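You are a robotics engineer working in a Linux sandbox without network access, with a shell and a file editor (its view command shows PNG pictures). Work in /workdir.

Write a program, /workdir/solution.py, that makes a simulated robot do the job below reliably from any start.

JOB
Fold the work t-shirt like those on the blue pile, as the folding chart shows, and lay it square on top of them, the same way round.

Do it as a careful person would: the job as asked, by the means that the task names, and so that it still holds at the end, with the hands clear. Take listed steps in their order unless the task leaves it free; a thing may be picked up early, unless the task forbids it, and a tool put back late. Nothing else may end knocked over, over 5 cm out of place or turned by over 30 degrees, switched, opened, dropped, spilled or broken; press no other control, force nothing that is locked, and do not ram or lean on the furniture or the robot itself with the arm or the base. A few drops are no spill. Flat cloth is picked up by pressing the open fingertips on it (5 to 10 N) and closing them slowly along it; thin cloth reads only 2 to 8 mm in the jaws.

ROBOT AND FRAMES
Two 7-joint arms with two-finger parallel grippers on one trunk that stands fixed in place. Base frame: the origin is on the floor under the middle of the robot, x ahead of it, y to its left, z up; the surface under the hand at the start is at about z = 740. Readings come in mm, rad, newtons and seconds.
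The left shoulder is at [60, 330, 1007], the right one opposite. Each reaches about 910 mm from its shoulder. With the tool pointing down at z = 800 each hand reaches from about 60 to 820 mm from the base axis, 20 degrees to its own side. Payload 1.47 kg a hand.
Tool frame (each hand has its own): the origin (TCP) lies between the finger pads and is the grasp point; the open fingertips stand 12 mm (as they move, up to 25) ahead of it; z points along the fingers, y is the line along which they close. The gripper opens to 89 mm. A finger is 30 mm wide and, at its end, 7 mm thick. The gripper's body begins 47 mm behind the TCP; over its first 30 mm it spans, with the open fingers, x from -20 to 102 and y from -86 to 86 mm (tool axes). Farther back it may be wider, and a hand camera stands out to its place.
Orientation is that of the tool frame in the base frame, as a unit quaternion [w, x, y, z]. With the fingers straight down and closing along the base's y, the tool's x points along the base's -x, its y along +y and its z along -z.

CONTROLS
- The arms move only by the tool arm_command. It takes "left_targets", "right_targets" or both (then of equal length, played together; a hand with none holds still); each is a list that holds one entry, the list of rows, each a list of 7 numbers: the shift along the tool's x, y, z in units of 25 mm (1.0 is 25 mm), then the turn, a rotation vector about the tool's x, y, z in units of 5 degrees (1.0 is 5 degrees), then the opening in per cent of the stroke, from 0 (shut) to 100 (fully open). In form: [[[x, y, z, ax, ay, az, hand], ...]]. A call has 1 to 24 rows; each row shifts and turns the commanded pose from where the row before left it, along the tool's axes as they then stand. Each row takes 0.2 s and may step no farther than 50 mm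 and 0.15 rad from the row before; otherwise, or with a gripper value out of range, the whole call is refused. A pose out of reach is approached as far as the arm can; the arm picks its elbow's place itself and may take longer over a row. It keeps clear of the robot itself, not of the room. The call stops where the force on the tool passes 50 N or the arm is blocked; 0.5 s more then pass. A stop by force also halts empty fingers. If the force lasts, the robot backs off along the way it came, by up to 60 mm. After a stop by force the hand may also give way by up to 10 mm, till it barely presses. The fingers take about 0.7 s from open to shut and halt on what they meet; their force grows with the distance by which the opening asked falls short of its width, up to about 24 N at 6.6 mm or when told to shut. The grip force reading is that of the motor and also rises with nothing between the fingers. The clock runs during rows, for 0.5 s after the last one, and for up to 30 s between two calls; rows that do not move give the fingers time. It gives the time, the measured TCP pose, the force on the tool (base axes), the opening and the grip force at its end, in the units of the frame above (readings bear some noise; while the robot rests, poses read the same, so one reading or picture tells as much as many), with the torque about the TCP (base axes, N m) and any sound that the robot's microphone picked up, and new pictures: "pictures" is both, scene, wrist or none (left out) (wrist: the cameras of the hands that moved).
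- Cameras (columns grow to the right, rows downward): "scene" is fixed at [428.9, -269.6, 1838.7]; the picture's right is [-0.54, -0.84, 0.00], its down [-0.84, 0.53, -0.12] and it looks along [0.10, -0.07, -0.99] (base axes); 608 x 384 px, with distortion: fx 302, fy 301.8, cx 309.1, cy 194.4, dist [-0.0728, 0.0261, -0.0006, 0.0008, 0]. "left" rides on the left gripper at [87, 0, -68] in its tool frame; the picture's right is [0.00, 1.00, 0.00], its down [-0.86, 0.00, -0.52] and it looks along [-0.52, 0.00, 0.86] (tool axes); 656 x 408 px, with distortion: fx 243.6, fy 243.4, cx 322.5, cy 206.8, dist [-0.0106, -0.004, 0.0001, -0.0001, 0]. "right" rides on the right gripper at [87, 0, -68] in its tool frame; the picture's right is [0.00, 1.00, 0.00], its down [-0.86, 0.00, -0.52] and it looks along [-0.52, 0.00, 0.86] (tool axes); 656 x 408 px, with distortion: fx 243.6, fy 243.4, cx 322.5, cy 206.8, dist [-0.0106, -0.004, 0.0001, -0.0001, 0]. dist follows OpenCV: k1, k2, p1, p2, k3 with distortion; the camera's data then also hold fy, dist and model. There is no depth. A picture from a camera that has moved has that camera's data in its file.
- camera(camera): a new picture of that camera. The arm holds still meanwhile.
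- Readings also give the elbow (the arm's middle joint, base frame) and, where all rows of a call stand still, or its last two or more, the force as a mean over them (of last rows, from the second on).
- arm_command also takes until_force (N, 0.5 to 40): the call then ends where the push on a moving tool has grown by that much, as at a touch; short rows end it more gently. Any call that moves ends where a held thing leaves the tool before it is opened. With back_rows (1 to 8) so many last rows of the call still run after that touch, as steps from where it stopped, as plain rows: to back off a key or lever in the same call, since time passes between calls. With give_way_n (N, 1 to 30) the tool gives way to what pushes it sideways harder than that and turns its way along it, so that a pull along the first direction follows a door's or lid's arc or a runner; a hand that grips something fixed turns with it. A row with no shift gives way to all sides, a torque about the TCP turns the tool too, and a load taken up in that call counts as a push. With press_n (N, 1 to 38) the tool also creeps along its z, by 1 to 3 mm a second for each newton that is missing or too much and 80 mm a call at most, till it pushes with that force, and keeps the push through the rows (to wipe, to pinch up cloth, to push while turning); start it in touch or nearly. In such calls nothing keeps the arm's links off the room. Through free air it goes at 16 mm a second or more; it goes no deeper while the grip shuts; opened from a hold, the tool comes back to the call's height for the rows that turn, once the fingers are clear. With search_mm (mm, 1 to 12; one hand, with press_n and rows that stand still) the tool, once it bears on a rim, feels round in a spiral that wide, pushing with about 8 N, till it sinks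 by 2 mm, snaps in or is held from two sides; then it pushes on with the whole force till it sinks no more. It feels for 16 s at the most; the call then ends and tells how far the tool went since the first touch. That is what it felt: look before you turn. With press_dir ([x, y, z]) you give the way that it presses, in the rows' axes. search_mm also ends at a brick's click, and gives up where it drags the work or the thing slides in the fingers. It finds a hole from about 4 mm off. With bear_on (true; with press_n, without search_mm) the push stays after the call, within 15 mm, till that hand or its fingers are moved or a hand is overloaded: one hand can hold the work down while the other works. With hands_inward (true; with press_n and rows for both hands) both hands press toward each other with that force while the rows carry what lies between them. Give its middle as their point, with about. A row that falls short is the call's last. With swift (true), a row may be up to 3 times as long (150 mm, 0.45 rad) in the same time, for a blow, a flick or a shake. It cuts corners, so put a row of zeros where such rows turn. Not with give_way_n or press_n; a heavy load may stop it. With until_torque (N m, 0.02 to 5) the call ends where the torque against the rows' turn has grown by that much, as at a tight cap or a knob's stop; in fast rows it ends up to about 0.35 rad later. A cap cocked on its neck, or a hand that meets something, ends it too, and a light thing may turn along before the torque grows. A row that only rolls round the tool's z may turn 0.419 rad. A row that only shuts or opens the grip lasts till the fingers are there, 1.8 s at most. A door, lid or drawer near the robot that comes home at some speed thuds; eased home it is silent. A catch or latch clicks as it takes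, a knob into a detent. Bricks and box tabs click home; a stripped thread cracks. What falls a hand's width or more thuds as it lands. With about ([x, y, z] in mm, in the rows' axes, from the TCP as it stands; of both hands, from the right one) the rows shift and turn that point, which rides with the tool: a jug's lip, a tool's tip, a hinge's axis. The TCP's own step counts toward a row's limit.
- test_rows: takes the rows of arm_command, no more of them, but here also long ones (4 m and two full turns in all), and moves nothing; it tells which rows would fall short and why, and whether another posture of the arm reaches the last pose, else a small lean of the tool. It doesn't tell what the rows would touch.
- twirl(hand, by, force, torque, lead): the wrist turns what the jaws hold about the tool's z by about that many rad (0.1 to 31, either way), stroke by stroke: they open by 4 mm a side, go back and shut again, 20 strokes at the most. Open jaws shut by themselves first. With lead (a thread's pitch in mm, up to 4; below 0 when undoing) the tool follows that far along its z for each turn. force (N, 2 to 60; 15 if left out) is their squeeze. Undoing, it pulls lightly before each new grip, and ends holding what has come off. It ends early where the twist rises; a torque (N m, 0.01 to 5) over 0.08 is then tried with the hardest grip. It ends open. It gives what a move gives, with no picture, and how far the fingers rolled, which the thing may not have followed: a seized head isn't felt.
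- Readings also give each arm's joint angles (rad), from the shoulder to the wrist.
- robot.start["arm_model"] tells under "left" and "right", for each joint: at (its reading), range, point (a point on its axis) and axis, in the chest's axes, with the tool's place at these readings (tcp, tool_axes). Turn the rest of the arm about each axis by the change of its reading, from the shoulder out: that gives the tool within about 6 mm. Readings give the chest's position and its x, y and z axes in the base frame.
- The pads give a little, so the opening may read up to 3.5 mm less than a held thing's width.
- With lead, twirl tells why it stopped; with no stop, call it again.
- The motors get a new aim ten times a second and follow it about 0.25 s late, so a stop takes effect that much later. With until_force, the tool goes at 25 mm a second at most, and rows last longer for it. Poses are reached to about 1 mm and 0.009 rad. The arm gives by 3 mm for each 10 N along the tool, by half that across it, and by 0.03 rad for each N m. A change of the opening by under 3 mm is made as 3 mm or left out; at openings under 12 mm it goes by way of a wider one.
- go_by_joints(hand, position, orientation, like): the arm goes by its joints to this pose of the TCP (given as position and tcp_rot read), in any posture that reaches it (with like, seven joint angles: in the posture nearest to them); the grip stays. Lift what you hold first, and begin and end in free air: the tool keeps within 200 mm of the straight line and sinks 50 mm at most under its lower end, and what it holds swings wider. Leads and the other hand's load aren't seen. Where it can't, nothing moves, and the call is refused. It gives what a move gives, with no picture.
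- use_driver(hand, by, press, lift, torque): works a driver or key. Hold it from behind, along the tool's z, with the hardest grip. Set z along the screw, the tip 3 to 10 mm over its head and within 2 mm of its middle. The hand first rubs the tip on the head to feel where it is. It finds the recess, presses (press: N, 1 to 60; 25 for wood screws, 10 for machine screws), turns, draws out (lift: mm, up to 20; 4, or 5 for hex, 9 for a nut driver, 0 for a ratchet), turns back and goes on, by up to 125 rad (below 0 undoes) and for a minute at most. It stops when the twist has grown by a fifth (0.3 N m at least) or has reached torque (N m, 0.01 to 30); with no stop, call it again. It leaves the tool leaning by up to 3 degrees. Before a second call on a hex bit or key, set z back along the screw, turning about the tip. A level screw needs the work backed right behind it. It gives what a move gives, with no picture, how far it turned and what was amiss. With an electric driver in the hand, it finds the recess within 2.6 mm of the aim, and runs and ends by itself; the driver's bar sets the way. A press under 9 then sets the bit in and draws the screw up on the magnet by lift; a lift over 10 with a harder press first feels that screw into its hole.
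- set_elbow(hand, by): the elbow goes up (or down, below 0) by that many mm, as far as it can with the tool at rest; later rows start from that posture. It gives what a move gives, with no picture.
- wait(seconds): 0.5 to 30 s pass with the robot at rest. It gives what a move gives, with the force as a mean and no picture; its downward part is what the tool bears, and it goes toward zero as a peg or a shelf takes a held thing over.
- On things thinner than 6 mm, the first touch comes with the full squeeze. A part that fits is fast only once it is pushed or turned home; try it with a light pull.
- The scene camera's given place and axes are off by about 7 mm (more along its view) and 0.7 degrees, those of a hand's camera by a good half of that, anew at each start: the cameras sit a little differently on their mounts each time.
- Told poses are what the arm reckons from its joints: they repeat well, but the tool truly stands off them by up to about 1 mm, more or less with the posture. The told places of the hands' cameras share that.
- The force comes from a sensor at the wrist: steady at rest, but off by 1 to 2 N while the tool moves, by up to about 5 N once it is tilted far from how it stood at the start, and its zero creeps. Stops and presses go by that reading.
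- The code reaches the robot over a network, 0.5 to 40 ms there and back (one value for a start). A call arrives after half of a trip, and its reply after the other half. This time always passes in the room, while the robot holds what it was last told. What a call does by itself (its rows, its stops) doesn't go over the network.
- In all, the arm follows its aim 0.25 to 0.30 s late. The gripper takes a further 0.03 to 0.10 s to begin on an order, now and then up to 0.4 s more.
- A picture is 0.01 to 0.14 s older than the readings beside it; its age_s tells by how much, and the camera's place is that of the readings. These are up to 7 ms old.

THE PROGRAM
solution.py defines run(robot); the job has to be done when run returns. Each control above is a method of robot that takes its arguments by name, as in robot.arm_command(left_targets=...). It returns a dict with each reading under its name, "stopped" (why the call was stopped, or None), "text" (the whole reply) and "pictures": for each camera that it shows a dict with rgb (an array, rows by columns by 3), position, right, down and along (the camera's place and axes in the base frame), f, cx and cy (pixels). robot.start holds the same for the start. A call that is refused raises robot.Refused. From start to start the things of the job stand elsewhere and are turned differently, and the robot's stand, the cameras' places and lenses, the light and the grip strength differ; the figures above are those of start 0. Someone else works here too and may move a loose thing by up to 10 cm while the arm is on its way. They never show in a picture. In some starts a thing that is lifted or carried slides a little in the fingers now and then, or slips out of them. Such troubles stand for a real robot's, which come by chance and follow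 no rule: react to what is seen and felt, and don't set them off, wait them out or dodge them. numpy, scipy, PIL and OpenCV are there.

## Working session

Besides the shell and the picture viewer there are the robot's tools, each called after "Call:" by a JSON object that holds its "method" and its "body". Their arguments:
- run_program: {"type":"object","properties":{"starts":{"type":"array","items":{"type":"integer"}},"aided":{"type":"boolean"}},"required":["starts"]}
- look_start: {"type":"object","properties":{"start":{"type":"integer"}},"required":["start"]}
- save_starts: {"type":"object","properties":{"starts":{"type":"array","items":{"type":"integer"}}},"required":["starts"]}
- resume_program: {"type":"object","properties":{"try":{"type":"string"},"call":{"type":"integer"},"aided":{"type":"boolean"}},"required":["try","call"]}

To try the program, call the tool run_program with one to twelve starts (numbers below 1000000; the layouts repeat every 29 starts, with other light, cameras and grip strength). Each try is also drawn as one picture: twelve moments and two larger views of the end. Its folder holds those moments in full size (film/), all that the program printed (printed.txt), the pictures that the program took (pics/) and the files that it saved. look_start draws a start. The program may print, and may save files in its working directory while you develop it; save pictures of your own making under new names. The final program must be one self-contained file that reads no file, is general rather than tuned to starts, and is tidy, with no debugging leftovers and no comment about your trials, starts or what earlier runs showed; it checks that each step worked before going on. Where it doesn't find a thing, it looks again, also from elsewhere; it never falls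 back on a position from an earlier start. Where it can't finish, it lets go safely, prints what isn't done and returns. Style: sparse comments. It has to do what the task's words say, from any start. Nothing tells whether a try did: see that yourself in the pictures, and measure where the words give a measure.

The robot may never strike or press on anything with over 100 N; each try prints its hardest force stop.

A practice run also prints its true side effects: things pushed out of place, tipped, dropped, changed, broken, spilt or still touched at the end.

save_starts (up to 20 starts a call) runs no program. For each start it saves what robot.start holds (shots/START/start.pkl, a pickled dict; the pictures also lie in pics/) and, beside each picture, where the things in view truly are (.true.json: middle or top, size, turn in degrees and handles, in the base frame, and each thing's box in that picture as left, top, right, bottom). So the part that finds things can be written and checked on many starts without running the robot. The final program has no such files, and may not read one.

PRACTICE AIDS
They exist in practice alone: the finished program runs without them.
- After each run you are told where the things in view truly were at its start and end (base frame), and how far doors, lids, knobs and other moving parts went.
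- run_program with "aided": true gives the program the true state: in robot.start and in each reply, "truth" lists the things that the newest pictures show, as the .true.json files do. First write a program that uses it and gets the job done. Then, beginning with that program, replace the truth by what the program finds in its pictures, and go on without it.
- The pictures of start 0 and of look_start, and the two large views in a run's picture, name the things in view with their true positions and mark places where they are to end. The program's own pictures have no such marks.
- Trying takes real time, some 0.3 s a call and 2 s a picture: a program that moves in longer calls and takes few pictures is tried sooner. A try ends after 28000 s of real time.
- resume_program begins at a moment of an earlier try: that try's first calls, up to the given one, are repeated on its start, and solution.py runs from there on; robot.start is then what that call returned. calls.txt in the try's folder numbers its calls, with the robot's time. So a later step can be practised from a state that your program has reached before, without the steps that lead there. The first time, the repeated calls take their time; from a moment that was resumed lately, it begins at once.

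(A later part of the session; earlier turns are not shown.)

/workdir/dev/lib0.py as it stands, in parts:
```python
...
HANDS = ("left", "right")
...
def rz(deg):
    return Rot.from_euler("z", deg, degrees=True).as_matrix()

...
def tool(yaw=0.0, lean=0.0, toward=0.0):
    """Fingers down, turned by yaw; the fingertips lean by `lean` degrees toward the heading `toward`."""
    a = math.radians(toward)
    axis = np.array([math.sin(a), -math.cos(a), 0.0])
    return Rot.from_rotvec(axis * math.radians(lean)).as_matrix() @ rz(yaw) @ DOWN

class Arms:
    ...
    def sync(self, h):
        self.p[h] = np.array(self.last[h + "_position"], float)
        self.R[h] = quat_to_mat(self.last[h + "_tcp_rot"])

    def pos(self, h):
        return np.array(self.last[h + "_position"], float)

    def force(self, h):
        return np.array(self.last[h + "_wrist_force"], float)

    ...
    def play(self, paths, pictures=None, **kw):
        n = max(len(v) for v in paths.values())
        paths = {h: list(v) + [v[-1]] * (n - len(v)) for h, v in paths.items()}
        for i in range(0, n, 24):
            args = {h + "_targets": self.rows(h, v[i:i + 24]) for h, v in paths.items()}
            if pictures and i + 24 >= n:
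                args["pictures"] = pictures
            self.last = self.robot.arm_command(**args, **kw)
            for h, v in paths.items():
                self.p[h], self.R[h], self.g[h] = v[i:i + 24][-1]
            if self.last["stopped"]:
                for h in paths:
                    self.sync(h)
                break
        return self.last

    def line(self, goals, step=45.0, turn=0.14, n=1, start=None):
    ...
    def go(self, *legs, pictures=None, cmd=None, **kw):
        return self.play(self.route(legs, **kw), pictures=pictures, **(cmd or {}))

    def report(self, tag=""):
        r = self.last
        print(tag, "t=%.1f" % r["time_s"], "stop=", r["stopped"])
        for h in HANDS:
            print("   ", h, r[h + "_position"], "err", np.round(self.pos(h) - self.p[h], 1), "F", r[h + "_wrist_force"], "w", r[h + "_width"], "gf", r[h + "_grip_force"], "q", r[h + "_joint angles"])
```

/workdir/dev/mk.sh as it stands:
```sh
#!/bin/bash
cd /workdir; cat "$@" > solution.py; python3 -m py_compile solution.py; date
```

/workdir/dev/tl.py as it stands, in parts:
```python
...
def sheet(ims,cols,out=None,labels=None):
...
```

View /workdir/v/a.png

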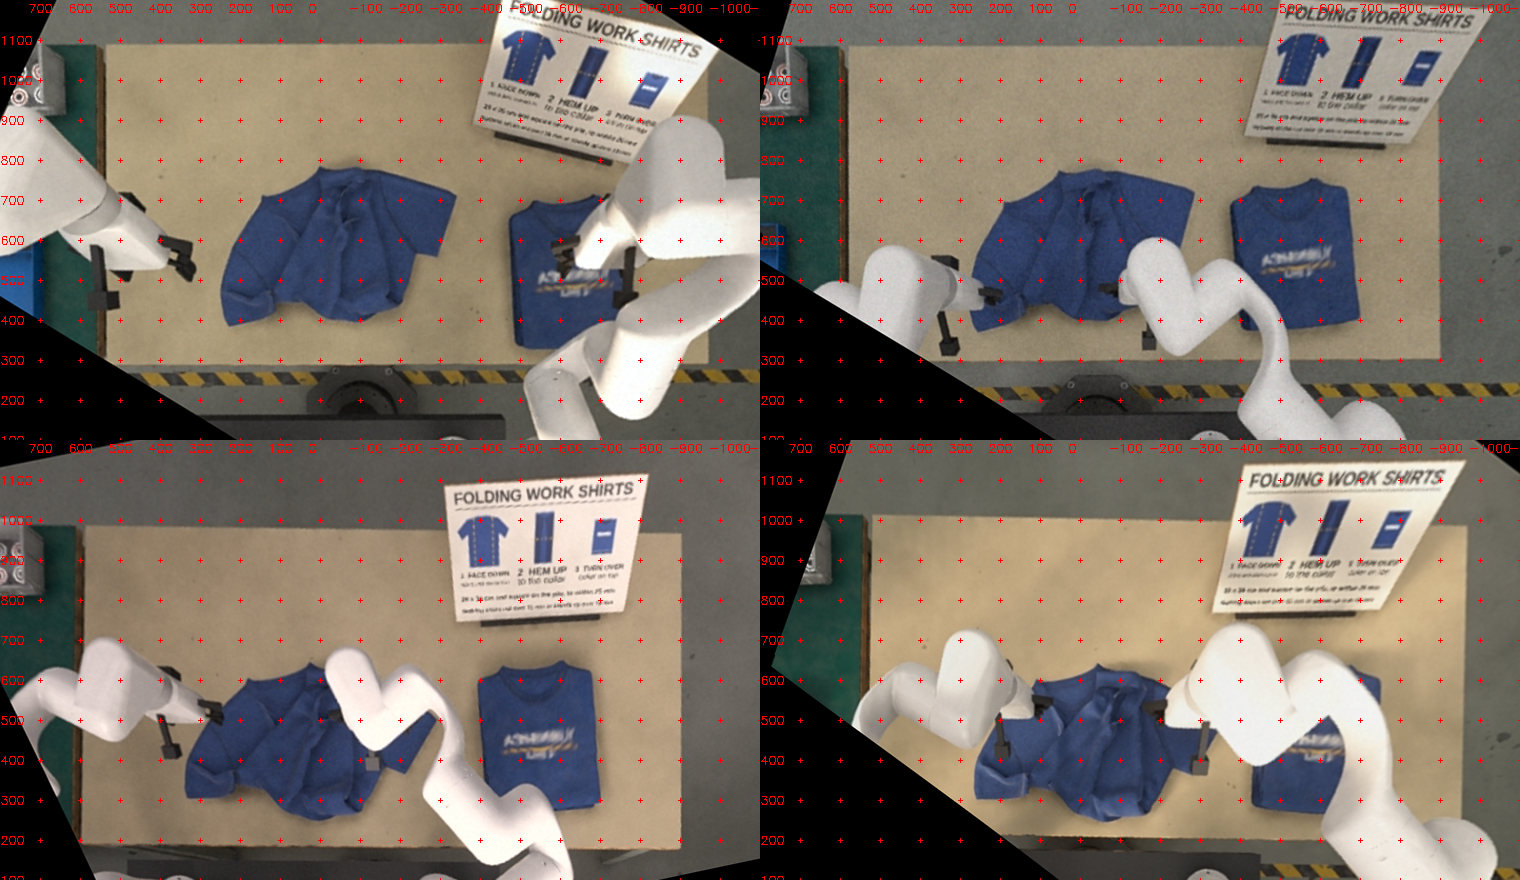

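View /workdir/v/b.png

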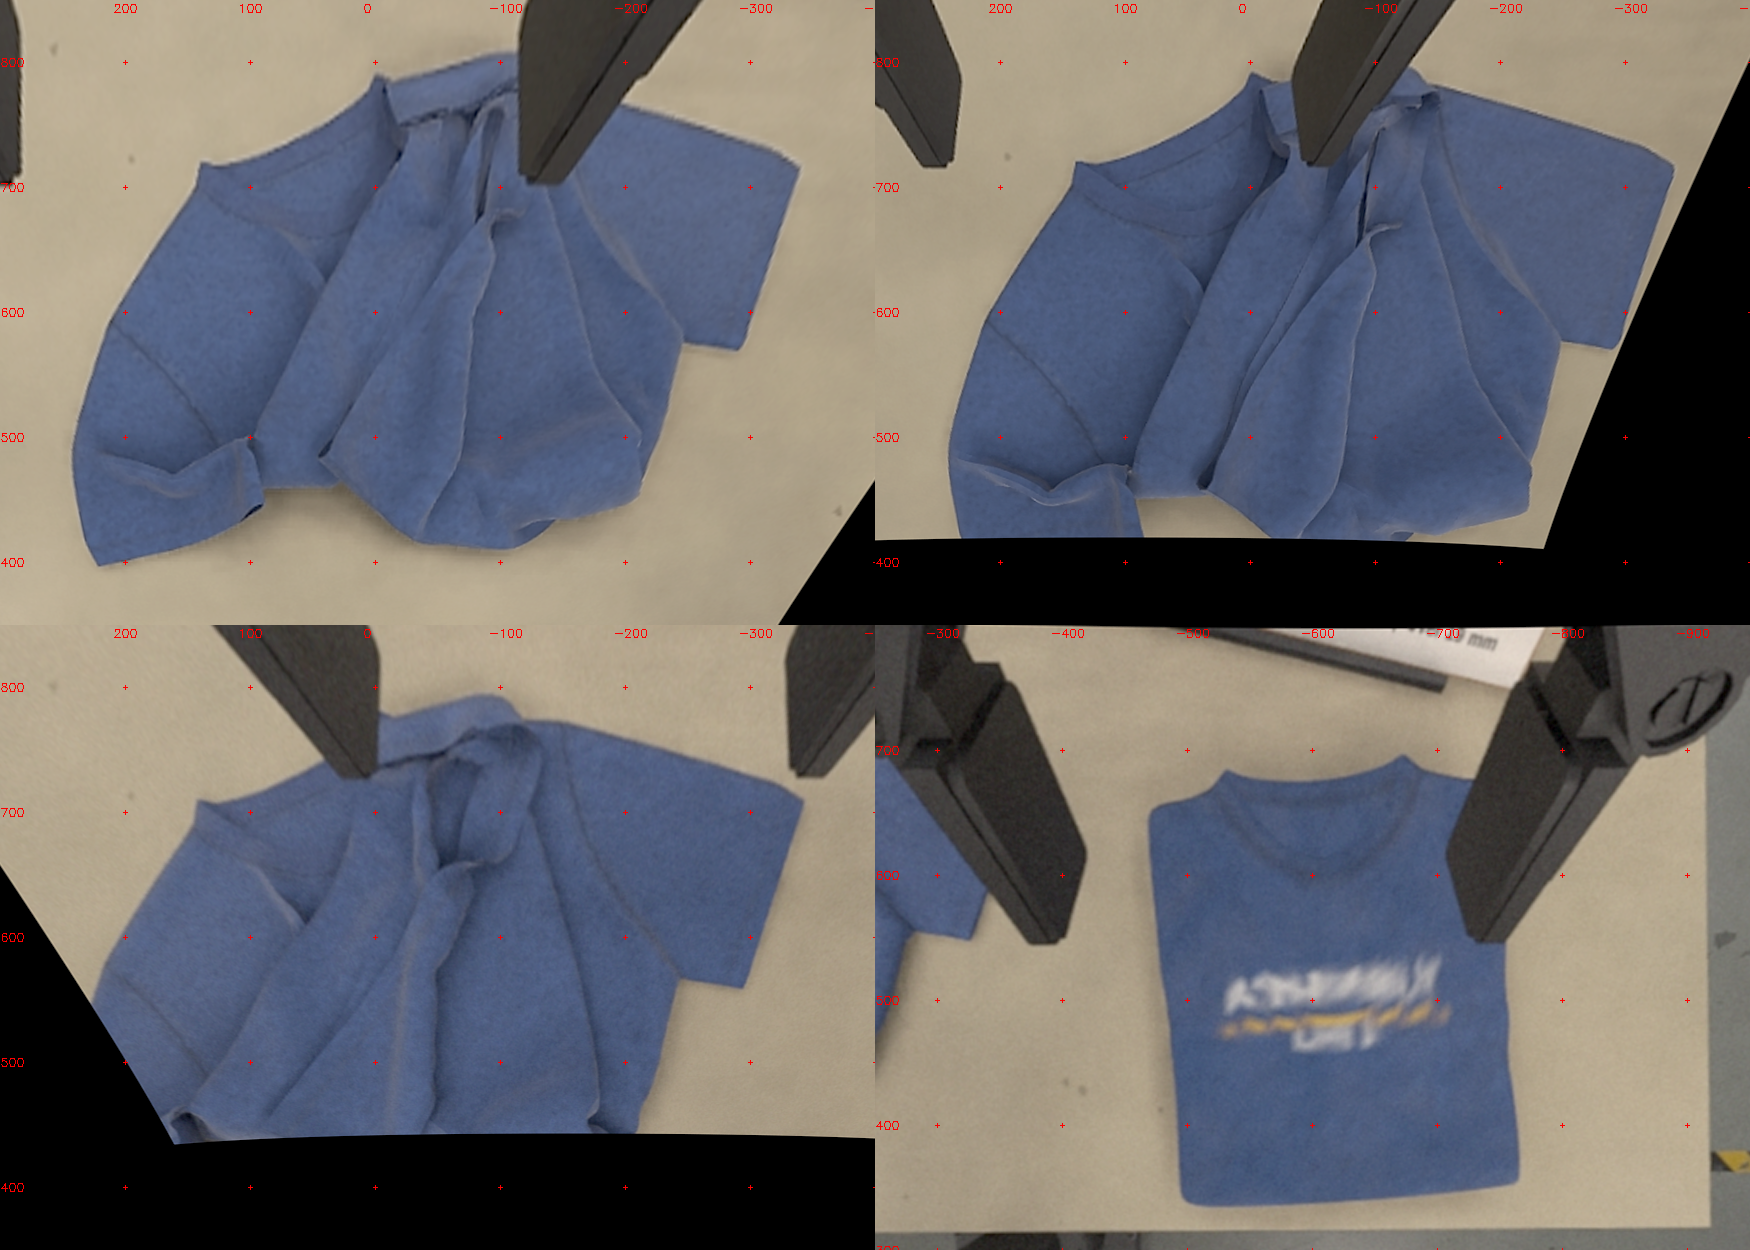

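```bash
cd /workdir; python3 - <<'EOF'
s=open('dev/lib0.py').read()
s=s.replace('''            if self.last["stopped"]:
                for h in paths:
                    self.sync(h)
                break
''','''            for line in self.last["text"].split("\\n"):
                if not line.startswith(("time_s", "left_", "right_", "chest", "left joints", "right joints", "truth")):
                    print("  !", line[:300])
            short = [h for h in paths if h + " hand out of reach" in self.last["text"]]
            for h in paths:
                if self.last["stopped"] or h in short or "press_n" in kw:
                    self.sync(h)
            if self.last["stopped"]:
                break
''')
s+='''
    def joints(self, h, p, R, like=None):
        q = Rot.from_matrix(R).as_quat()
        kw = dict(like=[float(v) for v in like]) if like is not None else {}
        self.last = self.robot.go_by_joints(hand=h, position=[float(v) for v in p], orientation=[float(v) for v in (q[3], q[0], q[1], q[2])], **kw)
        self.sync(h)

def truth(r):
    t = r.get("truth") or []
    t = t["things"] if isinstance(t, dict) else t
    for x in t:
        if x["name"] == "work t-shirt":
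            return x
'''
open('dev/lib0.py','w').write(s)
EOF
cat > dev/e2.py <<'EOF'
def run(robot):
    A = Arms(robot)
    t0 = time.time()
    def rep(tag):
        A.report(tag); print("    real", round(time.time() - t0), truth(A.last))
    off = np.array([-106, 59, 0])
    pl = np.array([590, 195, 0]) + off
    pr = np.array([748, -160, 0]) + off
    Rl, Rr = tool(110), tool(-80)
    z = np.array([0, 0, 1.0])
    A.go(dict(left=(pl + 900 * z, Rl, 55), right=(pr + 900 * z, Rr, 55)), dict(left=(pl + 775 * z, Rl, 55), right=(pr + 775 * z, Rr, 55)), pictures="wrist")
    rep("above")
    for h, p in (("left", pl), ("right", pr)):
        A.go({h: (p + 745 * z, None, None)}, step=4, cmd=dict(until_force=3))
        rep("touch " + h)
    rows = {h: [(A.p[h], A.R[h], g) for g in [55, 55, 55] + list(np.linspace(50, 0, 11)) + [0, 0]] for h in HANDS}
    A.play(rows, press_n=7, pictures="wrist")
    rep("pinch")
    A.go(dict(left=(pl + 850 * z, Rl, 0), right=(pr + 850 * z, Rr, 0)), step=25, pictures="both")
    rep("lift")
    A.go(dict(left=([520, 200, 1150], tool(90, 30, 0), 0), right=([520, -200, 1150], tool(-90, 30, 0), 0)), step=40, pictures="both")
    rep("lift2")
    A.go(dict(left=([560, 200, 1500], tool(90, 90, 0), 0), right=([560, -200, 1500], tool(-90, 90, 0), 0)), step=40, pictures="both")
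    rep("lift3")
EOF
dev/mk.sh dev/lib0.py dev/e2.py
```

```text
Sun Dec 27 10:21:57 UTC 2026
```

Call:
{"method": "run_program", "body": {"starts": [4], "aided": true}}

```text
start 4: the program ran to its end; ended at 22 s after 7 calls; force stops 0; side effects: ws tee is still touched; picture: runs/004_start4/film.png
truly, at the start (base frame, mm): work t-shirt middle [469.0, 15.0, 751.0], its own corners (two of the hem, then the upper outer ends) [[619.0, 46.0, 766.0], [362.0, 113.0, 790.0], [615.0, -263.0, 741.0], [319.0, 303.0, 741.0]], the middle of its top edge [636.0, 118.0, 742.0], 47% lying open
truly, at the end (base frame, mm): work t-shirt middle [591.0, -7.0, 1247.0], its own corners (two of the hem, then the upper outer ends) [[530.0, 200.0, 890.0], [608.0, -235.0, 905.0], [545.0, -217.0, 1366.0], [553.0, 199.0, 1346.0]], the middle of its top edge [632.0, 9.0, 1470.0], 13% lying open
5, 2.365, 0.567, 0.583, -1.459]
    right [641.9, -100.5, 767.1] err [0. 0. 0.] F [-2.2, -0.4, 6.6] w 4.1 gf 9.6 q [0.949, 0.963, -0.798, 1.482, 0.764, 1.025, -1.794]
    real 125 {'name': 'work t-shirt', 'centre': [474.0, 16.0, 752.0], 'corners': [[348.0, -139.0, 750.0], [612.0, -279.0, 743.0], [601.0, 197.0, 743.0], [304.0, 296.0, 742.0]], 'top_z': 798.0, 'own_corners': [[619.0, 45.0, 767.0], [364.0, 114.0, 790.0], [627.0, -256.0, 743.0], [329.0, 306.0, 741.0]], 'lies_open': 0.45, 'neck': [625.0, 118.0, 742.0]}
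lift t=17.4 stop= None
    left [482.7, 254.1, 847.0] err [-1.3  0.1 -3. ] F [-0.1, -0.4, -0.5] w 2.4 gf 7.9 q [1.302, 0.115, -1.126, 2.358, 0.145, 0.738, -1.148]
    right [642.0, -101.2, 846.1] err [ 0.  -0.2 -3.9] F [-0.9, 0.3, -0.6] w 4.1 gf 9.2 q [0.986, 0.852, -0.878, 1.452, 0.681, 1.159, -1.742]
    real 140 {'name': 'work t-shirt', 'centre': [486.0, 16.0, 768.0], 'corners': [[639.0, -256.0, 743.0], [587.0, 183.0, 792.0], [324.0, 290.0, 742.0], [359.0, -141.0, 751.0]], 'top_z': 857.0, 'own_corners': [[620.0, 50.0, 814.0], [383.0, 112.0, 791.0], [651.0, -234.0, 752.0], [348.0, 302.0, 744.0]], 'lies_open': 0.4, 'neck': [609.0, 105.0, 778.0]}
lift2 t=19.8 stop= None
    left [519.5, 199.2, 1147.4] err [-0.5 -0.8 -2.6] F [0.5, -0.5, -0.5] w 2.4 gf 7.7 q [1.255, -0.506, -0.684, 2.046, -0.667, 1.107, -0.817]
    right [520.1, -198.7, 1146.4] err [ 0.1  1.3 -3.6] F [0.0, 0.2, -0.3] w 4.1 gf 9.1 q [2.358, 0.632, -2.307, 2.065, 0.494, 1.018, -1.655]
    real 164 {'name': 'work t-shirt', 'centre': [510.0, -10.0, 918.0], 'corners': [[511.0, -278.0, 969.0], [539.0, 265.0, 941.0], [499.0, 271.0, 984.0], [350.0, -81.0, 756.0]], 'top_z': 1139.0, 'own_corners': [[352.0, -66.0, 742.0], [445.0, 106.0, 757.0], [476.0, -282.0, 1018.0], [499.0, 271.0, 984.0]], 'lies_open': 0.18, 'neck': [573.0, 8.0, 1084.0]}
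lift3 t=22.3 stop= None
    left [559.5, 197.4, 1497.7] err [-0.5 -2.6 -2.3] F [0.5, 0.6, -0.1] w 2.4 gf 7.9 q [1.065, -0.431, -0.489, 1.667, -1.358, 0.62, -0.504]
    right [561.2, -197.6, 1496.0] err [ 1.2  2.4 -4. ] F [0.0, 0.0, -0.6] w 3.7 gf 9.2 q [2.269, 0.613, -2.342, 1.742, 0.63, 0.271, -1.758]
    real 185 {'name': 'work t-shirt', 'centre': [591.0, -7.0, 1247.0], 'corners': [[545.0, -217.0, 1366.0], [652.0, -254.0, 1313.0], [603.0, 263.0, 1284.0], [572.0, 258.0, 1300.0]], 'top_z': 1507.0, 'own_corners': [[530.0, 199.0, 890.0], [609.0, -234.0, 906.0], [545.0, -217.0, 1366.0], [554.0, 200.0, 1346.0]], 'lies_open': 0.13, 'neck': [632.0, 9.0, 1470.0]}
```

```bash
cd /workdir; cut -c1-170 runs/004_start4/printed.txt | head -20; cd dev; python3 -c "
from tl import *
r='../runs/004_start4/pics/'
fs=[f for f in sorted(glob.glob(r+'*.png')) if '000_' not in f and 'scene' not in f]
sheet([cv2.resize(cv2.imread(f),None,fx=.6,fy=.6) for f in fs],4,'../v/a.png',[os.path.basename(f) for f in fs])
"
```

```text
above t=4.1 stop= None
    left [483.6, 254.3, 774.7] err [-0.4  0.3 -0.3] F [0.0, 0.1, 0.0] w 49.0 gf 0.1 q [1.108, 0.384, -0.899, 2.365, 0.536, 0.606, -1.431]
    right [642.0, -101.4, 774.1] err [ 0.  -0.4 -0.9] F [-0.1, -0.3, -0.1] w 49.0 gf 0.1 q [0.96, 0.962, -0.82, 1.477, 0.77, 1.047, -1.791]
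    real 9 {'name': 'work t-shirt', 'centre': [469.0, 15.0, 751.0], 'corners': [[343.0, -143.0, 747.0], [600.0, -285.0, 742.0], [618.0, 199.0, 742.0], [294.0, 291.0, 742.
  ! stopped in row 4 (left hand): the force on the tool changed by as much as was asked; the commanded pose now lies on the row's line, as far along as the tool got
touch left t=5.6 stop= stopped in row 4 (left hand): the force on the tool changed by as much as was asked; the commanded pose now lies on the row's line, as far along as
    left [484.0, 254.3, 765.5] err [0. 0. 0.] F [-0.1, 0.2, 1.7] w 49.3 gf 0.5 q [1.073, 0.403, -0.859, 2.365, 0.572, 0.583, -1.459]
    right [642.0, -101.0, 774.7] err [ 0.   0.  -0.3] F [-0.1, 0.0, -0.1] w 49.0 gf 0.1 q [0.962, 0.96, -0.82, 1.478, 0.77, 1.045, -1.791]
    real 20 {'name': 'work t-shirt', 'centre': [469.0, 15.0, 751.0], 'corners': [[343.0, -143.0, 747.0], [600.0, -285.0, 742.0], [618.0, 199.0, 742.0], [294.0, 291.0, 742
  ! stopped in row 5 (right hand): the force on the tool changed by as much as was asked; the commanded pose now lies on the row's line, as far along as the tool got
touch right t=7.0 stop= stopped in row 5 (right hand): the force on the tool changed by as much as was asked; the commanded pose now lies on the row's line, as far along 
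    left [483.8, 254.3, 765.9] err [-0.2  0.   0.4] F [0.2, -0.1, 0.9] w 49.0 gf 0.2 q [1.075, 0.401, -0.86, 2.367, 0.571, 0.581, -1.457]
    right [642.8, -101.1, 765.7] err [0. 0. 0.] F [-0.5, -0.1, 1.4] w 49.3 gf 0.4 q [0.949, 0.974, -0.805, 1.473, 0.771, 1.033, -1.792]
    real 33 {'name': 'work t-shirt', 'centre': [469.0, 15.0, 751.0], 'corners': [[343.0, -143.0, 747.0], [600.0, -285.0, 742.0], [618.0, 199.0, 742.0], [294.0, 291.0, 742
pinch t=15.8 stop= None
    left [484.6, 253.9, 766.9] err [0. 0. 0.] F [-1.1, -0.4, 7.3] w 2.4 gf 7.9 q [1.066, 0.398, -0.855, 2.365, 0.567, 0.583, -1.459]
    right [641.9, -100.5, 767.1] err [0. 0. 0.] F [-2.2, -0.4, 6.6] w 4.1 gf 9.6 q [0.949, 0.963, -0.798, 1.482, 0.764, 1.025, -1.794]
    real 125 {'name': 'work t-shirt', 'centre': [474.0, 16.0, 752.0], 'corners': [[348.0, -139.0, 750.0], [612.0, -279.0, 743.0], [601.0, 197.0, 743.0], [304.0, 296.0, 74
lift t=17.4 stop= None
    left [482.7, 254.1, 847.0] err [-1.3  0.1 -3. ] F [-0.1, -0.4, -0.5] w 2.4 gf 7.9 q [1.302, 0.115, -1.126, 2.358, 0.145, 0.738, -1.148]
```

View /workdir/runs/004_start4/film.png

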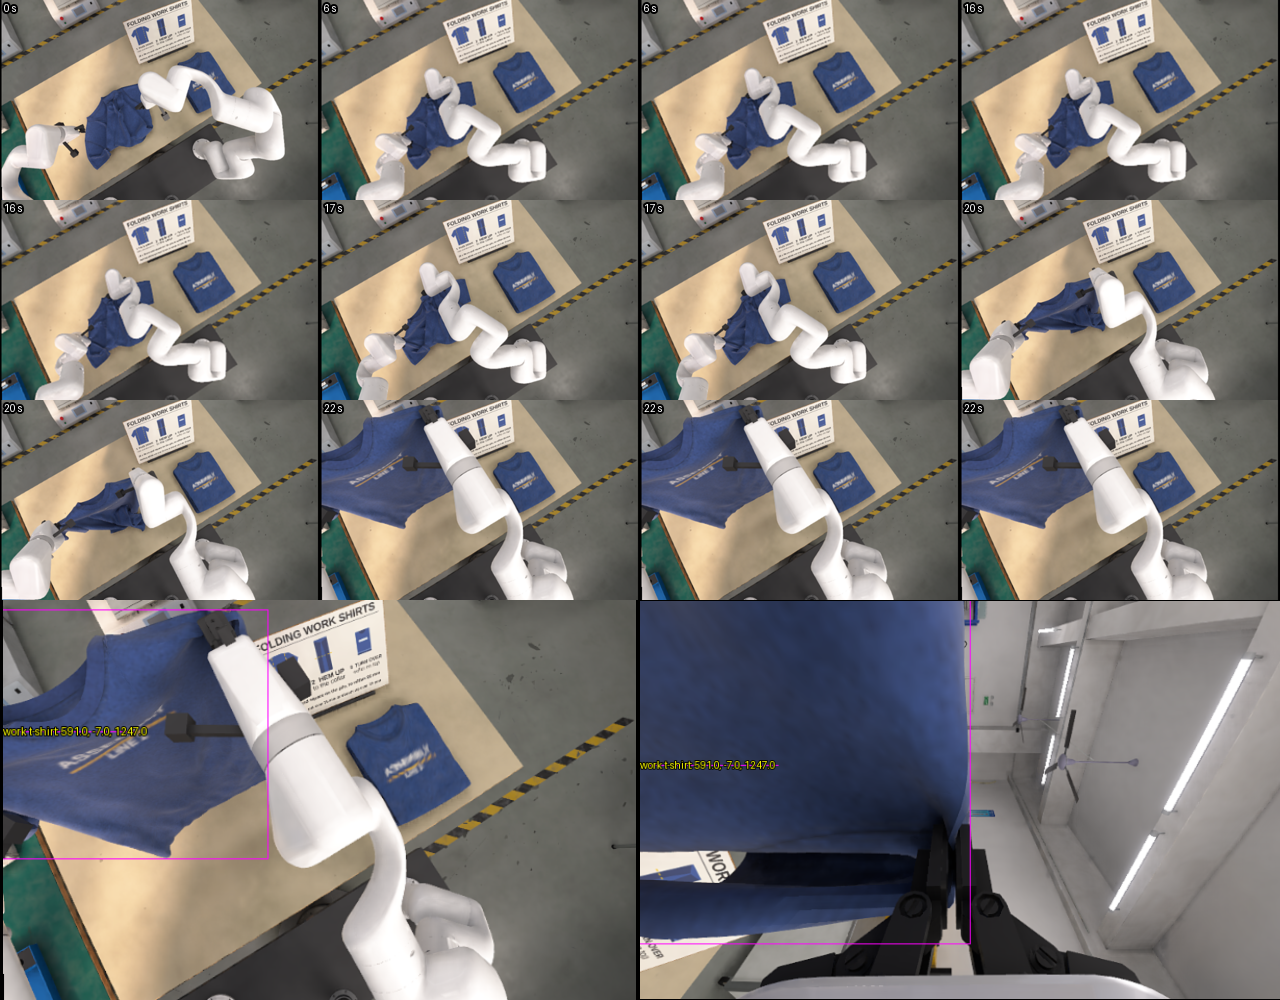

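View /workdir/v/a.png

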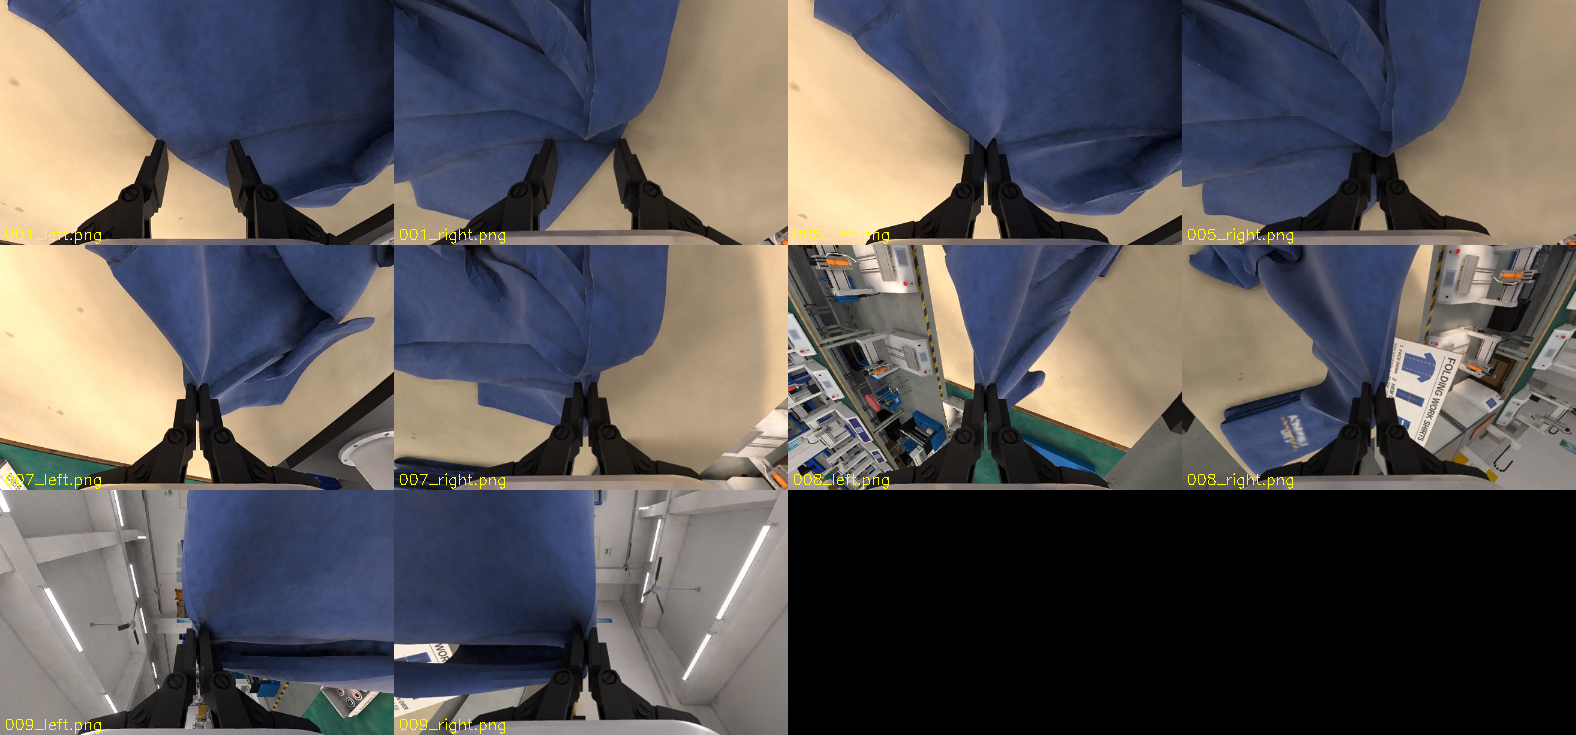

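```bash
cd /workdir/dev; cat > chain.py <<'EOF'
import numpy as np, sys
import cv2
def sim(rows, start, L=600., n=20, drag=0.8, T=None, mu=0.6):
    dt=0.002; l=L/n
    P=np.stack([np.full(n+1,start[0]),start[1]-l*np.arange(n+1)],1).astype(float); V=P*0
    pts=np.array([start]+list(rows),float); T=T or 0.2*len(rows)+1.0
    h=np.array(start,float); out=[]; touch=None
    for i in range(int(T/dt)):
        t=i*dt; s=np.clip((t-0.15)/0.2,0,len(rows))
        aim=np.array([np.interp(s,np.arange(len(pts)),pts[:,k]) for k in (0,1)])
        h+=(aim-h)*dt/0.1
        tg=np.gradient(P,axis=0); tg/=np.linalg.norm(tg,axis=1)[:,None]+1e-9; nr=np.stack([-tg[:,1],tg[:,0]],1)
        vn=(V*nr).sum(1)
        V-=nr*(drag*vn*np.abs(vn)/1000*dt)[:,None]
        V[:,1]-=9810*dt; Q=P+V*dt; Q[0]=h
        pen=np.maximum(740-Q[:,1],0); Q[:,1]+=pen
        for it in range(25):
            for o in (0,1):
                a=np.arange(o,n,2); d=Q[a+1]-Q[a]; D=np.linalg.norm(d,axis=1)[:,None]; c=d*(D-l)/D
                w=np.where(a==0,0,0.5)[:,None]; Q[a]+=c*w; Q[a+1]-=c*(1-w)
            p2=np.maximum(740-Q[:,1],0); Q[:,1]+=p2; pen+=p2
        dx=Q[:,0]-P[:,0]; Q[:,0]-=np.sign(dx)*np.minimum(np.abs(dx),mu*pen)
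        V=(Q-P)/dt; P=Q
        if touch is None and P[-1,1]<741: touch=(round(t,2),P[-1,0].round())
        if i%50==0: out.append(P.copy())
    return out,touch
def draw(out):
    im=np.full((400,600,3),255,np.uint8)
    for k,P in enumerate(out):
        cv2.polylines(im,[np.stack([(P[:,0]+600)/2,(1520-P[:,1])/2],1).astype(np.int32)],False,(255-k*255//len(out),0,k*255//len(out)))
    return im
if __name__=='__main__':
    ims=[]
    for drag in (0.0,2.0):
      for st,rows in [((330,1400),[(230,1400),(90,1390),(-20,1330),(-30,1220),(20,1120),(90,1040),(160,970),(230,900),(290,840),(340,800),(380,780)]),
                    ((330,1400),[(200,1400),(60,1390),(0,1290),(20,1160),(90,1060),(160,980),(230,900),(290,840),(340,800),(380,780)]),
                    ((330,1420),[(200,1420),(55,1420),(0,1390),(0,1260),(50,1130),(130,1020),(210,930),(280,850),(340,800),(380,780)])]:
        out,touch=sim(rows,st,drag=drag); print(drag,touch,out[-1][-1].round(),min(P[-1,0] for P in out).round()); ims.append(draw(out))
    cv2.imwrite('../v/a.png',np.vstack([np.hstack(ims[:3]),np.hstack(ims[3:])]))
EOF
time python3 chain.py
```

```text
0.0 (0.83, np.float64(93.0)) [ 27. 740.] -89.0
0.0 (0.78, np.float64(127.0)) [ 28. 740.] -81.0
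0.0 (1.1, np.float64(-318.0)) [-211.  740.] -328.0
2.0 (0.84, np.float64(128.0)) [147. 740.] 42.0
2.0 (0.79, np.float64(165.0)) [147. 740.] 97.0
2.0 (0.91, np.float64(-3.0)) [-31. 740.] -55.0
real	0m9.021s
user	0m8.988s
sys	0m0.048s
```

View /workdir/v/a.png

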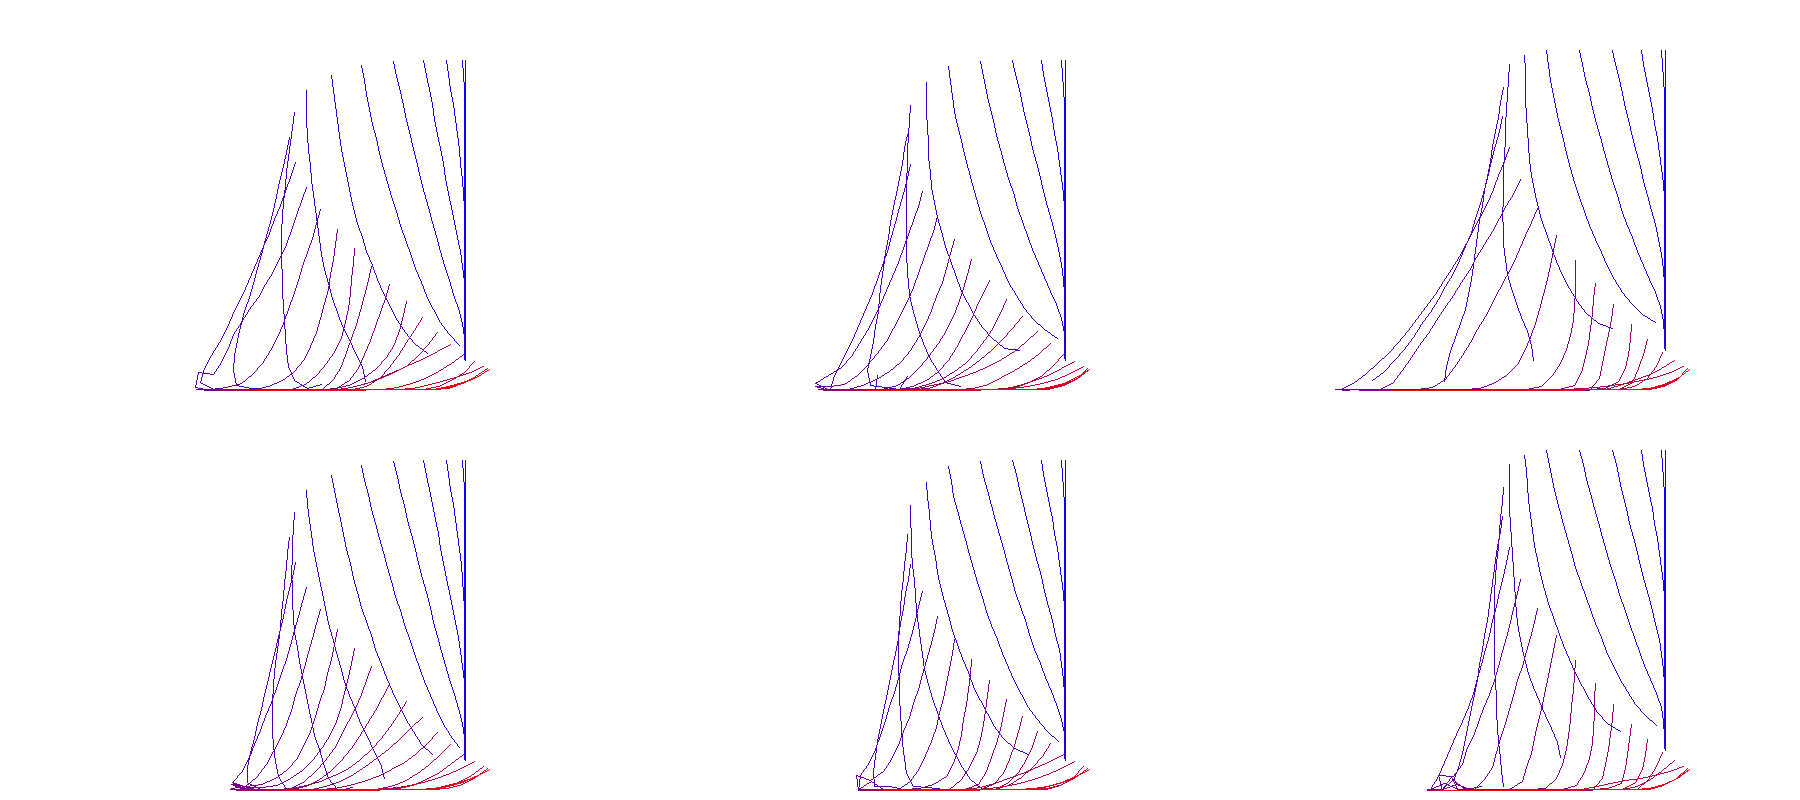

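```bash
cd /workdir; cat >> dev/lib0.py <<'EOF'

SHOULDER = {"left": np.array([60.0, 330.0, 1007.0]), "right": np.array([60.0, -330.0, 1007.0])}
UP = np.array([0.0, 0.0, 1.0])

def stretch(h, p, R):
    z = R[:, 2]
    v = np.asarray(p, float) - 247 * z - SHOULDER[h]
    side = np.linalg.norm(v - (v @ z) * z)
    return math.hypot(v @ z, side - 76)

def radial(h, p):
    v = np.asarray(p, float)[:2] - SHOULDER[h][:2]
    return math.degrees(math.atan2(v[1], v[0]))

def reaching(h, p, yaw, least=0.0, toward=None, limit=625):
    toward = radial(h, p) if toward is None else toward
    for lean in np.arange(least, 110, 1.0):
        R = tool(yaw, lean, toward)
        if stretch(h, p, R) <= limit:
            return R
    return min((tool(yaw, l, toward) for l in range(0, 110, 2)), key=lambda R: stretch(h, p, R))

def v3(p, z):
    return np.array([p[0], p[1], z], float)

def tip_drop(w):
    """How far the fingertips stand ahead of the TCP at an opening in mm."""
    return float(np.interp(w, [0, 20, 35, 49, 70, 89], [25, 24.6, 23.6, 22, 17.8, 12]))

def pinch(A, goals, w=45, z0=743.5, force=7.0, rep=print):
    g = w / 0.89
    def height(h, w):
        R = goals[h][1]
        return z0 + tip_drop(w) * -R[2, 2] + 14 * abs(R[2, 0])
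    A.go({h: (v3(p, height(h, w) + 25), R, g) for h, (p, R) in goals.items()},
         {**{h: (v3(p, height(h, w) + 5), R, g) for h, (p, R) in goals.items()}, "n": 1},
         {**{h: (v3(p, height(h, w) - 1), R, g) for h, (p, R) in goals.items()}, "n": 2})
    dz = {h: float(np.clip((A.force(h)[2] - force) * 0.3, -3, 6)) for h in goals}
    print("   touch", {h: (A.force(h)[2], A.pos(h)[2], round(dz[h], 1)) for h in goals})
    rows = {h: [(v3(p, height(h, x) - 1 + dz[h]) + 0.3 * (k % 2) * R[:, 0], R, x / 0.89) for k, x in enumerate([w, *np.linspace(w, 0, 7)[1:], 0])] for h, (p, R) in goals.items()}
    A.play(rows)
    print("   shut", {h: (A.force(h)[2], A.pos(h)[2], A.last[h + "_width"]) for h in goals}, A.last["time_s"])
EOF
cat > dev/e3.py <<'EOF'
def run(robot):
    A = Arms(robot)
    t0 = time.time()
    def rep(tag):
        A.report(tag); t = truth(A.last); print("    real", round(time.time() - t0), t and (t["own_corners"], t["neck"], t["top_z"], t["lies_open"]))
    t = truth(robot.start)
    n, s = np.array(t["neck"][:2]), np.array(t["own_corners"][2][:2])
    ang = math.degrees(math.atan2(*(s - n)[::-1]) - math.atan2(-382, -9))
    M = rz(ang)[:2, :2]
    place = lambda p: n + M @ (np.array(p) - [742, 61])
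    wide = n[1] > 150
    print("angle", ang, wide, time.time())
    if wide:
        pl, pr, yl, yr, half, drop = place([480, 226]), place([728, -255]), 270 + ang, -100 + ang, 280, 545
    else:
        pl, pr, yl, yr, half, drop = place([586, 197]), place([748, -162]), 295 + ang, -100 + ang, 197, 600
    A.go(dict(left=(v3(pl, 950), tool(140), 50), right=(v3(pr, 950), tool(yr), 50)), dict(left=(v3(pl, 850), tool(yl), 50), right=(v3(pr, 850), tool(yr), 50)))
    pinch(A, dict(left=(pl, tool(yl)), right=(pr, tool(yr))))
    c0 = (pl + pr) / 2
    a0 = math.degrees(math.atan2(*(pl - pr)[::-1]))
    def both(c, a, z, hf, ll=0, lr=0):
        u = np.array([math.cos(math.radians(a)), math.sin(math.radians(a))])
        l, r = v3(c + hf * u, z), v3(c - hf * u, z)
        return dict(left=(l, reaching("left", l, 180 + a, ll), 0), right=(r, reaching("right", r, -180 + a, lr), 0))
    hf = min(half, 197)
    xc = 490
    A.go(both(c0, a0, 850, half - 5), both(np.array([520, 50]), 90, 1150, hf, 20, 20), both(np.array([500, 30]), 60, 1380, hf, 50, 50),
         both(np.array([xc, -50]), 30, 1400, hf, 60, 60), both(np.array([xc, -190]), 0, 1390, hf, 60, 60), pictures="both")
    rep("hang")
    legs = []
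    for f in np.linspace(0, 1, 7):
        legs.append(both(np.array([xc, -190 + f * (drop + 10)]), 0, 740 + drop + 10 - f * (drop - 30), hf + (half - hf) * min(1, f * 1.5), 60 * (1 - f), 60 * (1 - f)))
    A.go(*legs, pictures="both")
    rep("laid")
    A.go({h: (A.p[h] - [0, 0, 5], None, 45) for h in HANDS} | dict(n=2), {h: (A.p[h] + [0, 20, 40], None, 45) for h in HANDS}, {h: (A.p[h] + [0, 20, 150], None, 100) for h in HANDS})
    A.go(dict(left=([500, 420, 1150], tool(180, 10, 0), 100), right=([430, -100, 1100], tool(-120, 10, 0), 100)),
         dict(left=([500, 420, 1150], tool(90, 10, 90), 100), right=([430, -330, 1150], tool(-90, 10, -90), 100)), pictures="both")
    rep("look")
EOF
dev/mk.sh dev/lib0.py dev/e3.py
```

```text
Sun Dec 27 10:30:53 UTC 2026
```

Call:
{"method": "run_program", "body": {"starts": [4,10], "aided": true}}

```text
start 4: the program ran to its end; ended at 43 s after 11 calls; force stops 0; side effects: none; picture: runs/005_start4/film.png
truly, at the start (base frame, mm): work t-shirt middle [469.0, 15.0, 751.0], its own corners (two of the hem, then the upper outer ends) [[619.0, 46.0, 766.0], [362.0, 113.0, 790.0], [615.0, -263.0, 741.0], [319.0, 303.0, 741.0]], the middle of its top edge [636.0, 118.0, 742.0], 47% lying open
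truly, at the end (base frame, mm): work t-shirt middle [484.0, 188.0, 748.0], its own corners (two of the hem, then the upper outer ends) [[715.0, -118.0, 742.0], [293.0, -103.0, 742.0], [186.0, 338.0, 766.0], [745.0, 325.0, 741.0]], the middle of its top edge [494.0, 392.0, 772.0], 80% lying open; folded work t-shirt middle [426.0, -569.0, 789.0], turned -92.0 degrees; folded work t-shirt middle [444.0, -571.0, 769.0], turned -91.0 degrees
angle -1.8051919863572632 False 1798367491.3834174
   touch {'left': (np.float64(4.0), np.float64(765.7), -0.9), 'right': (np.float64(2.1), np.float64(766.3), -1.5)}
   shut {'left': (np.float64(2.9), np.float64(767.3), 2.0), 'right': (np.float64(3.0), np.float64(767.2), 4.8)} 18.6
hang t=26.7 stop= None
    left [688.0, -189.0, 1388.2] err [ 1.   1.  -1.8] F [-0.1, 1.4, -1.3] w 2.4 gf 27.7 q [0.787, 0.806, -0.138, 0.665, 0.469, -0.033, 0.321]
    right [293.3, -190.0, 1390.7] err [0.3 0.  0.7] F [1.0, -0.4, -0.8] w 4.4 gf 2.6 q [0.848, -1.052, -0.058, 2.044, -0.298, 1.126, 0.768]
    real 199 ([[730.0, -202.0, 789.0], [320.0, -135.0, 792.0], [268.0, -195.0, 1238.0], [686.0, -144.0, 1274.0]], [518.0, -249.0, 1371.0], 1415.0, 0.12)
laid t=34.2 stop= None
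    left [684.9, 421.4, 779.7] err [-2.1  1.4 -0.3] F [0.2, 0.0, 0.0] w 2.4 gf 27.5 q [0.232, 0.838, -0.508, 1.471, 0.461, 0.951, -0.403]
    right [293.7, 420.4, 782.0] err [0.7 0.4 2. ] F [-0.1, -0.9, -0.2] w 4.8 gf 3.8 q [1.243, 1.129, 0.049, 0.96, -0.056, 0.67, 1.29]
    real 277 ([[715.0, -118.0, 742.0], [293.0, -103.0, 742.0], [202.0, 329.0, 765.0], [745.0, 324.0, 741.0]], [493.0, 381.0, 764.0], 803.0, 0.79)
  ! right hand out of reach, approached as far as the arm can: row 5 (row 5: the arm would meet the other arm; short by 5.0 mm and 0.0 rad)
look t=43.3 stop= None
    left [498.5, 420.5, 1076.8] err [ -1.5   0.5 -73.2] F [-0.1, 0.1, 0.0] w 88.7 gf 0.0 q [0.663, -0.169, -0.705, 1.873, -0.293, 1.403, -1.555]
    right [427.3, -331.1, 1149.2] err [-2.7 -1.1 -0.8] F [-0.4, -0.2, 0.1] w 88.7 gf 0.1 q [0.599, -0.365, -0.367, 1.854, -0.3, 1.665, -1.337]
    real 296 ([[715.0, -118.0, 742.0], [293.0, -103.0, 742.0], [186.0, 338.0, 766.0], [745.0, 325.0, 741.0]], [494.0, 392.0, 772.0], 791.0, 0.8)

start 10: the program ran to its end; ended at 37 s after 9 calls; force stops 0; side effects: ws tee is still touched; picture: runs/005_start10/film.png
truly, at the start (base frame, mm): work t-shirt middle [418.0, 57.0, 751.0], its own corners (two of the hem, then the upper outer ends) [[569.0, 84.0, 766.0], [313.0, 158.0, 790.0], [557.0, -224.0, 741.0], [275.0, 349.0, 741.0]], the middle of its top edge [587.0, 157.0, 742.0], 47% lying open; folded work t-shirt middle [414.0, -558.0, 789.0], turned -92.0 degrees; folded work t-shirt middle [431.0, -559.0, 769.0], turned -90.0 degrees; folding chart middle [761.0, -555.0, 875.0], turned -92.0 degrees; folded work t-shirt middle [425.0, -556.0, 749.0], turned -93.0 degrees
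truly, at the end (base frame, mm): work t-shirt middle [459.0, 192.0, 757.0], its own corners (two of the hem, then the upper outer ends) [[423.0, 114.0, 784.0], [516.0, 89.0, 742.0], [179.0, 225.0, 731.0], [800.0, 232.0, 753.0]], the middle of its top edge [501.0, 168.0, 766.0], 29% lying open; folded work t-shirt middle [414.0, -558.0, 789.0], turned -92.0 degrees; folded work t-shirt middle [431.0, -559.0, 769.0], turned -90.0 degrees
angle -3.1525386136062523 True 1798367492.0185013
   touch {'left': (np.float64(1.9), np.float64(766.1), -1.5), 'right': (np.float64(1.8), np.float64(766.0), -1.6)}
   shut {'left': (np.float64(3.4), np.float64(767.7), 7.6), 'right': (np.float64(2.7), np.float64(766.8), 3.7)} 17.7
hang t=25.0 stop= None
    left [687.0, -187.5, 1393.0] err [0.  2.5 3. ] F [-0.5, 0.8, -0.2] w 3.9 gf 23.8 q [0.499, 0.874, 0.436, 0.543, -0.92, 0.056, 1.271]
    right [292.7, -189.6, 1389.6] err [-0.3  0.4 -0.4] F [0.4, 0.3, -1.0] w 3.7 gf 20.8 q [-2.143, 1.066, 3.056, 2.04, -0.428, 1.164, 0.867]
    real 206 ([[378.0, -313.0, 1174.0], [560.0, -148.0, 1042.0], [286.0, -170.0, 1330.0], [744.0, -190.0, 1380.0]], [499.0, -230.0, 1208.0], 1411.0, 0.15)
  ! right hand out of reach, approached as far as the arm can: row 18 (row 18: the arm would meet the other arm; short by 26.0 mm and 0.035 rad)
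laid t=29.2 stop= None
    left [769.8, 242.1, 896.3] err [  -0.2 -122.9  116.3] F [-0.6, 0.4, -0.4] w 3.7 gf 23.5 q [-0.255, 0.846, 0.611, 1.206, -0.529, 0.998, 0.375]
    right [209.7, 222.9, 912.6] err [0. 0. 0.] F [0.4, -0.1, -0.7] w 3.7 gf 21.4 q [-1.304, -0.26, 2.585, 2.016, 0.213, 0.635, 1.162]
    real 267 ([[431.0, 118.0, 789.0], [516.0, 89.0, 742.0], [168.0, 218.0, 870.0], [795.0, 258.0, 835.0]], [502.0, 173.0, 787.0], 905.0, 0.27)
  ! right hand out of reach, approached as far as the arm can: row 3 (row 3: the arm would meet the other arm; short by 22.0 mm and 0.0 rad)
look t=37.0 stop= None
    left [462.3, 294.9, 1080.0] err [ -37.7 -125.1  -70. ] F [0.1, -0.1, 0.2] w 88.8 gf 0.1 q [-0.384, -0.435, 0.454, 2.145, 0.038, 1.222, -1.515]
    right [430.1, -329.8, 1149.5] err [ 0.1  0.2 -0.5] F [0.1, 0.0, 0.1] w 88.8 gf 0.1 q [-1.614, 0.695, 2.278, 1.792, -0.674, 1.913, -0.953]
    real 318 ([[423.0, 114.0, 784.0], [516.0, 89.0, 742.0], [179.0, 225.0, 731.0], [800.0, 232.0, 753.0]], [501.0, 168.0, 766.0], 806.0, 0.29)
```

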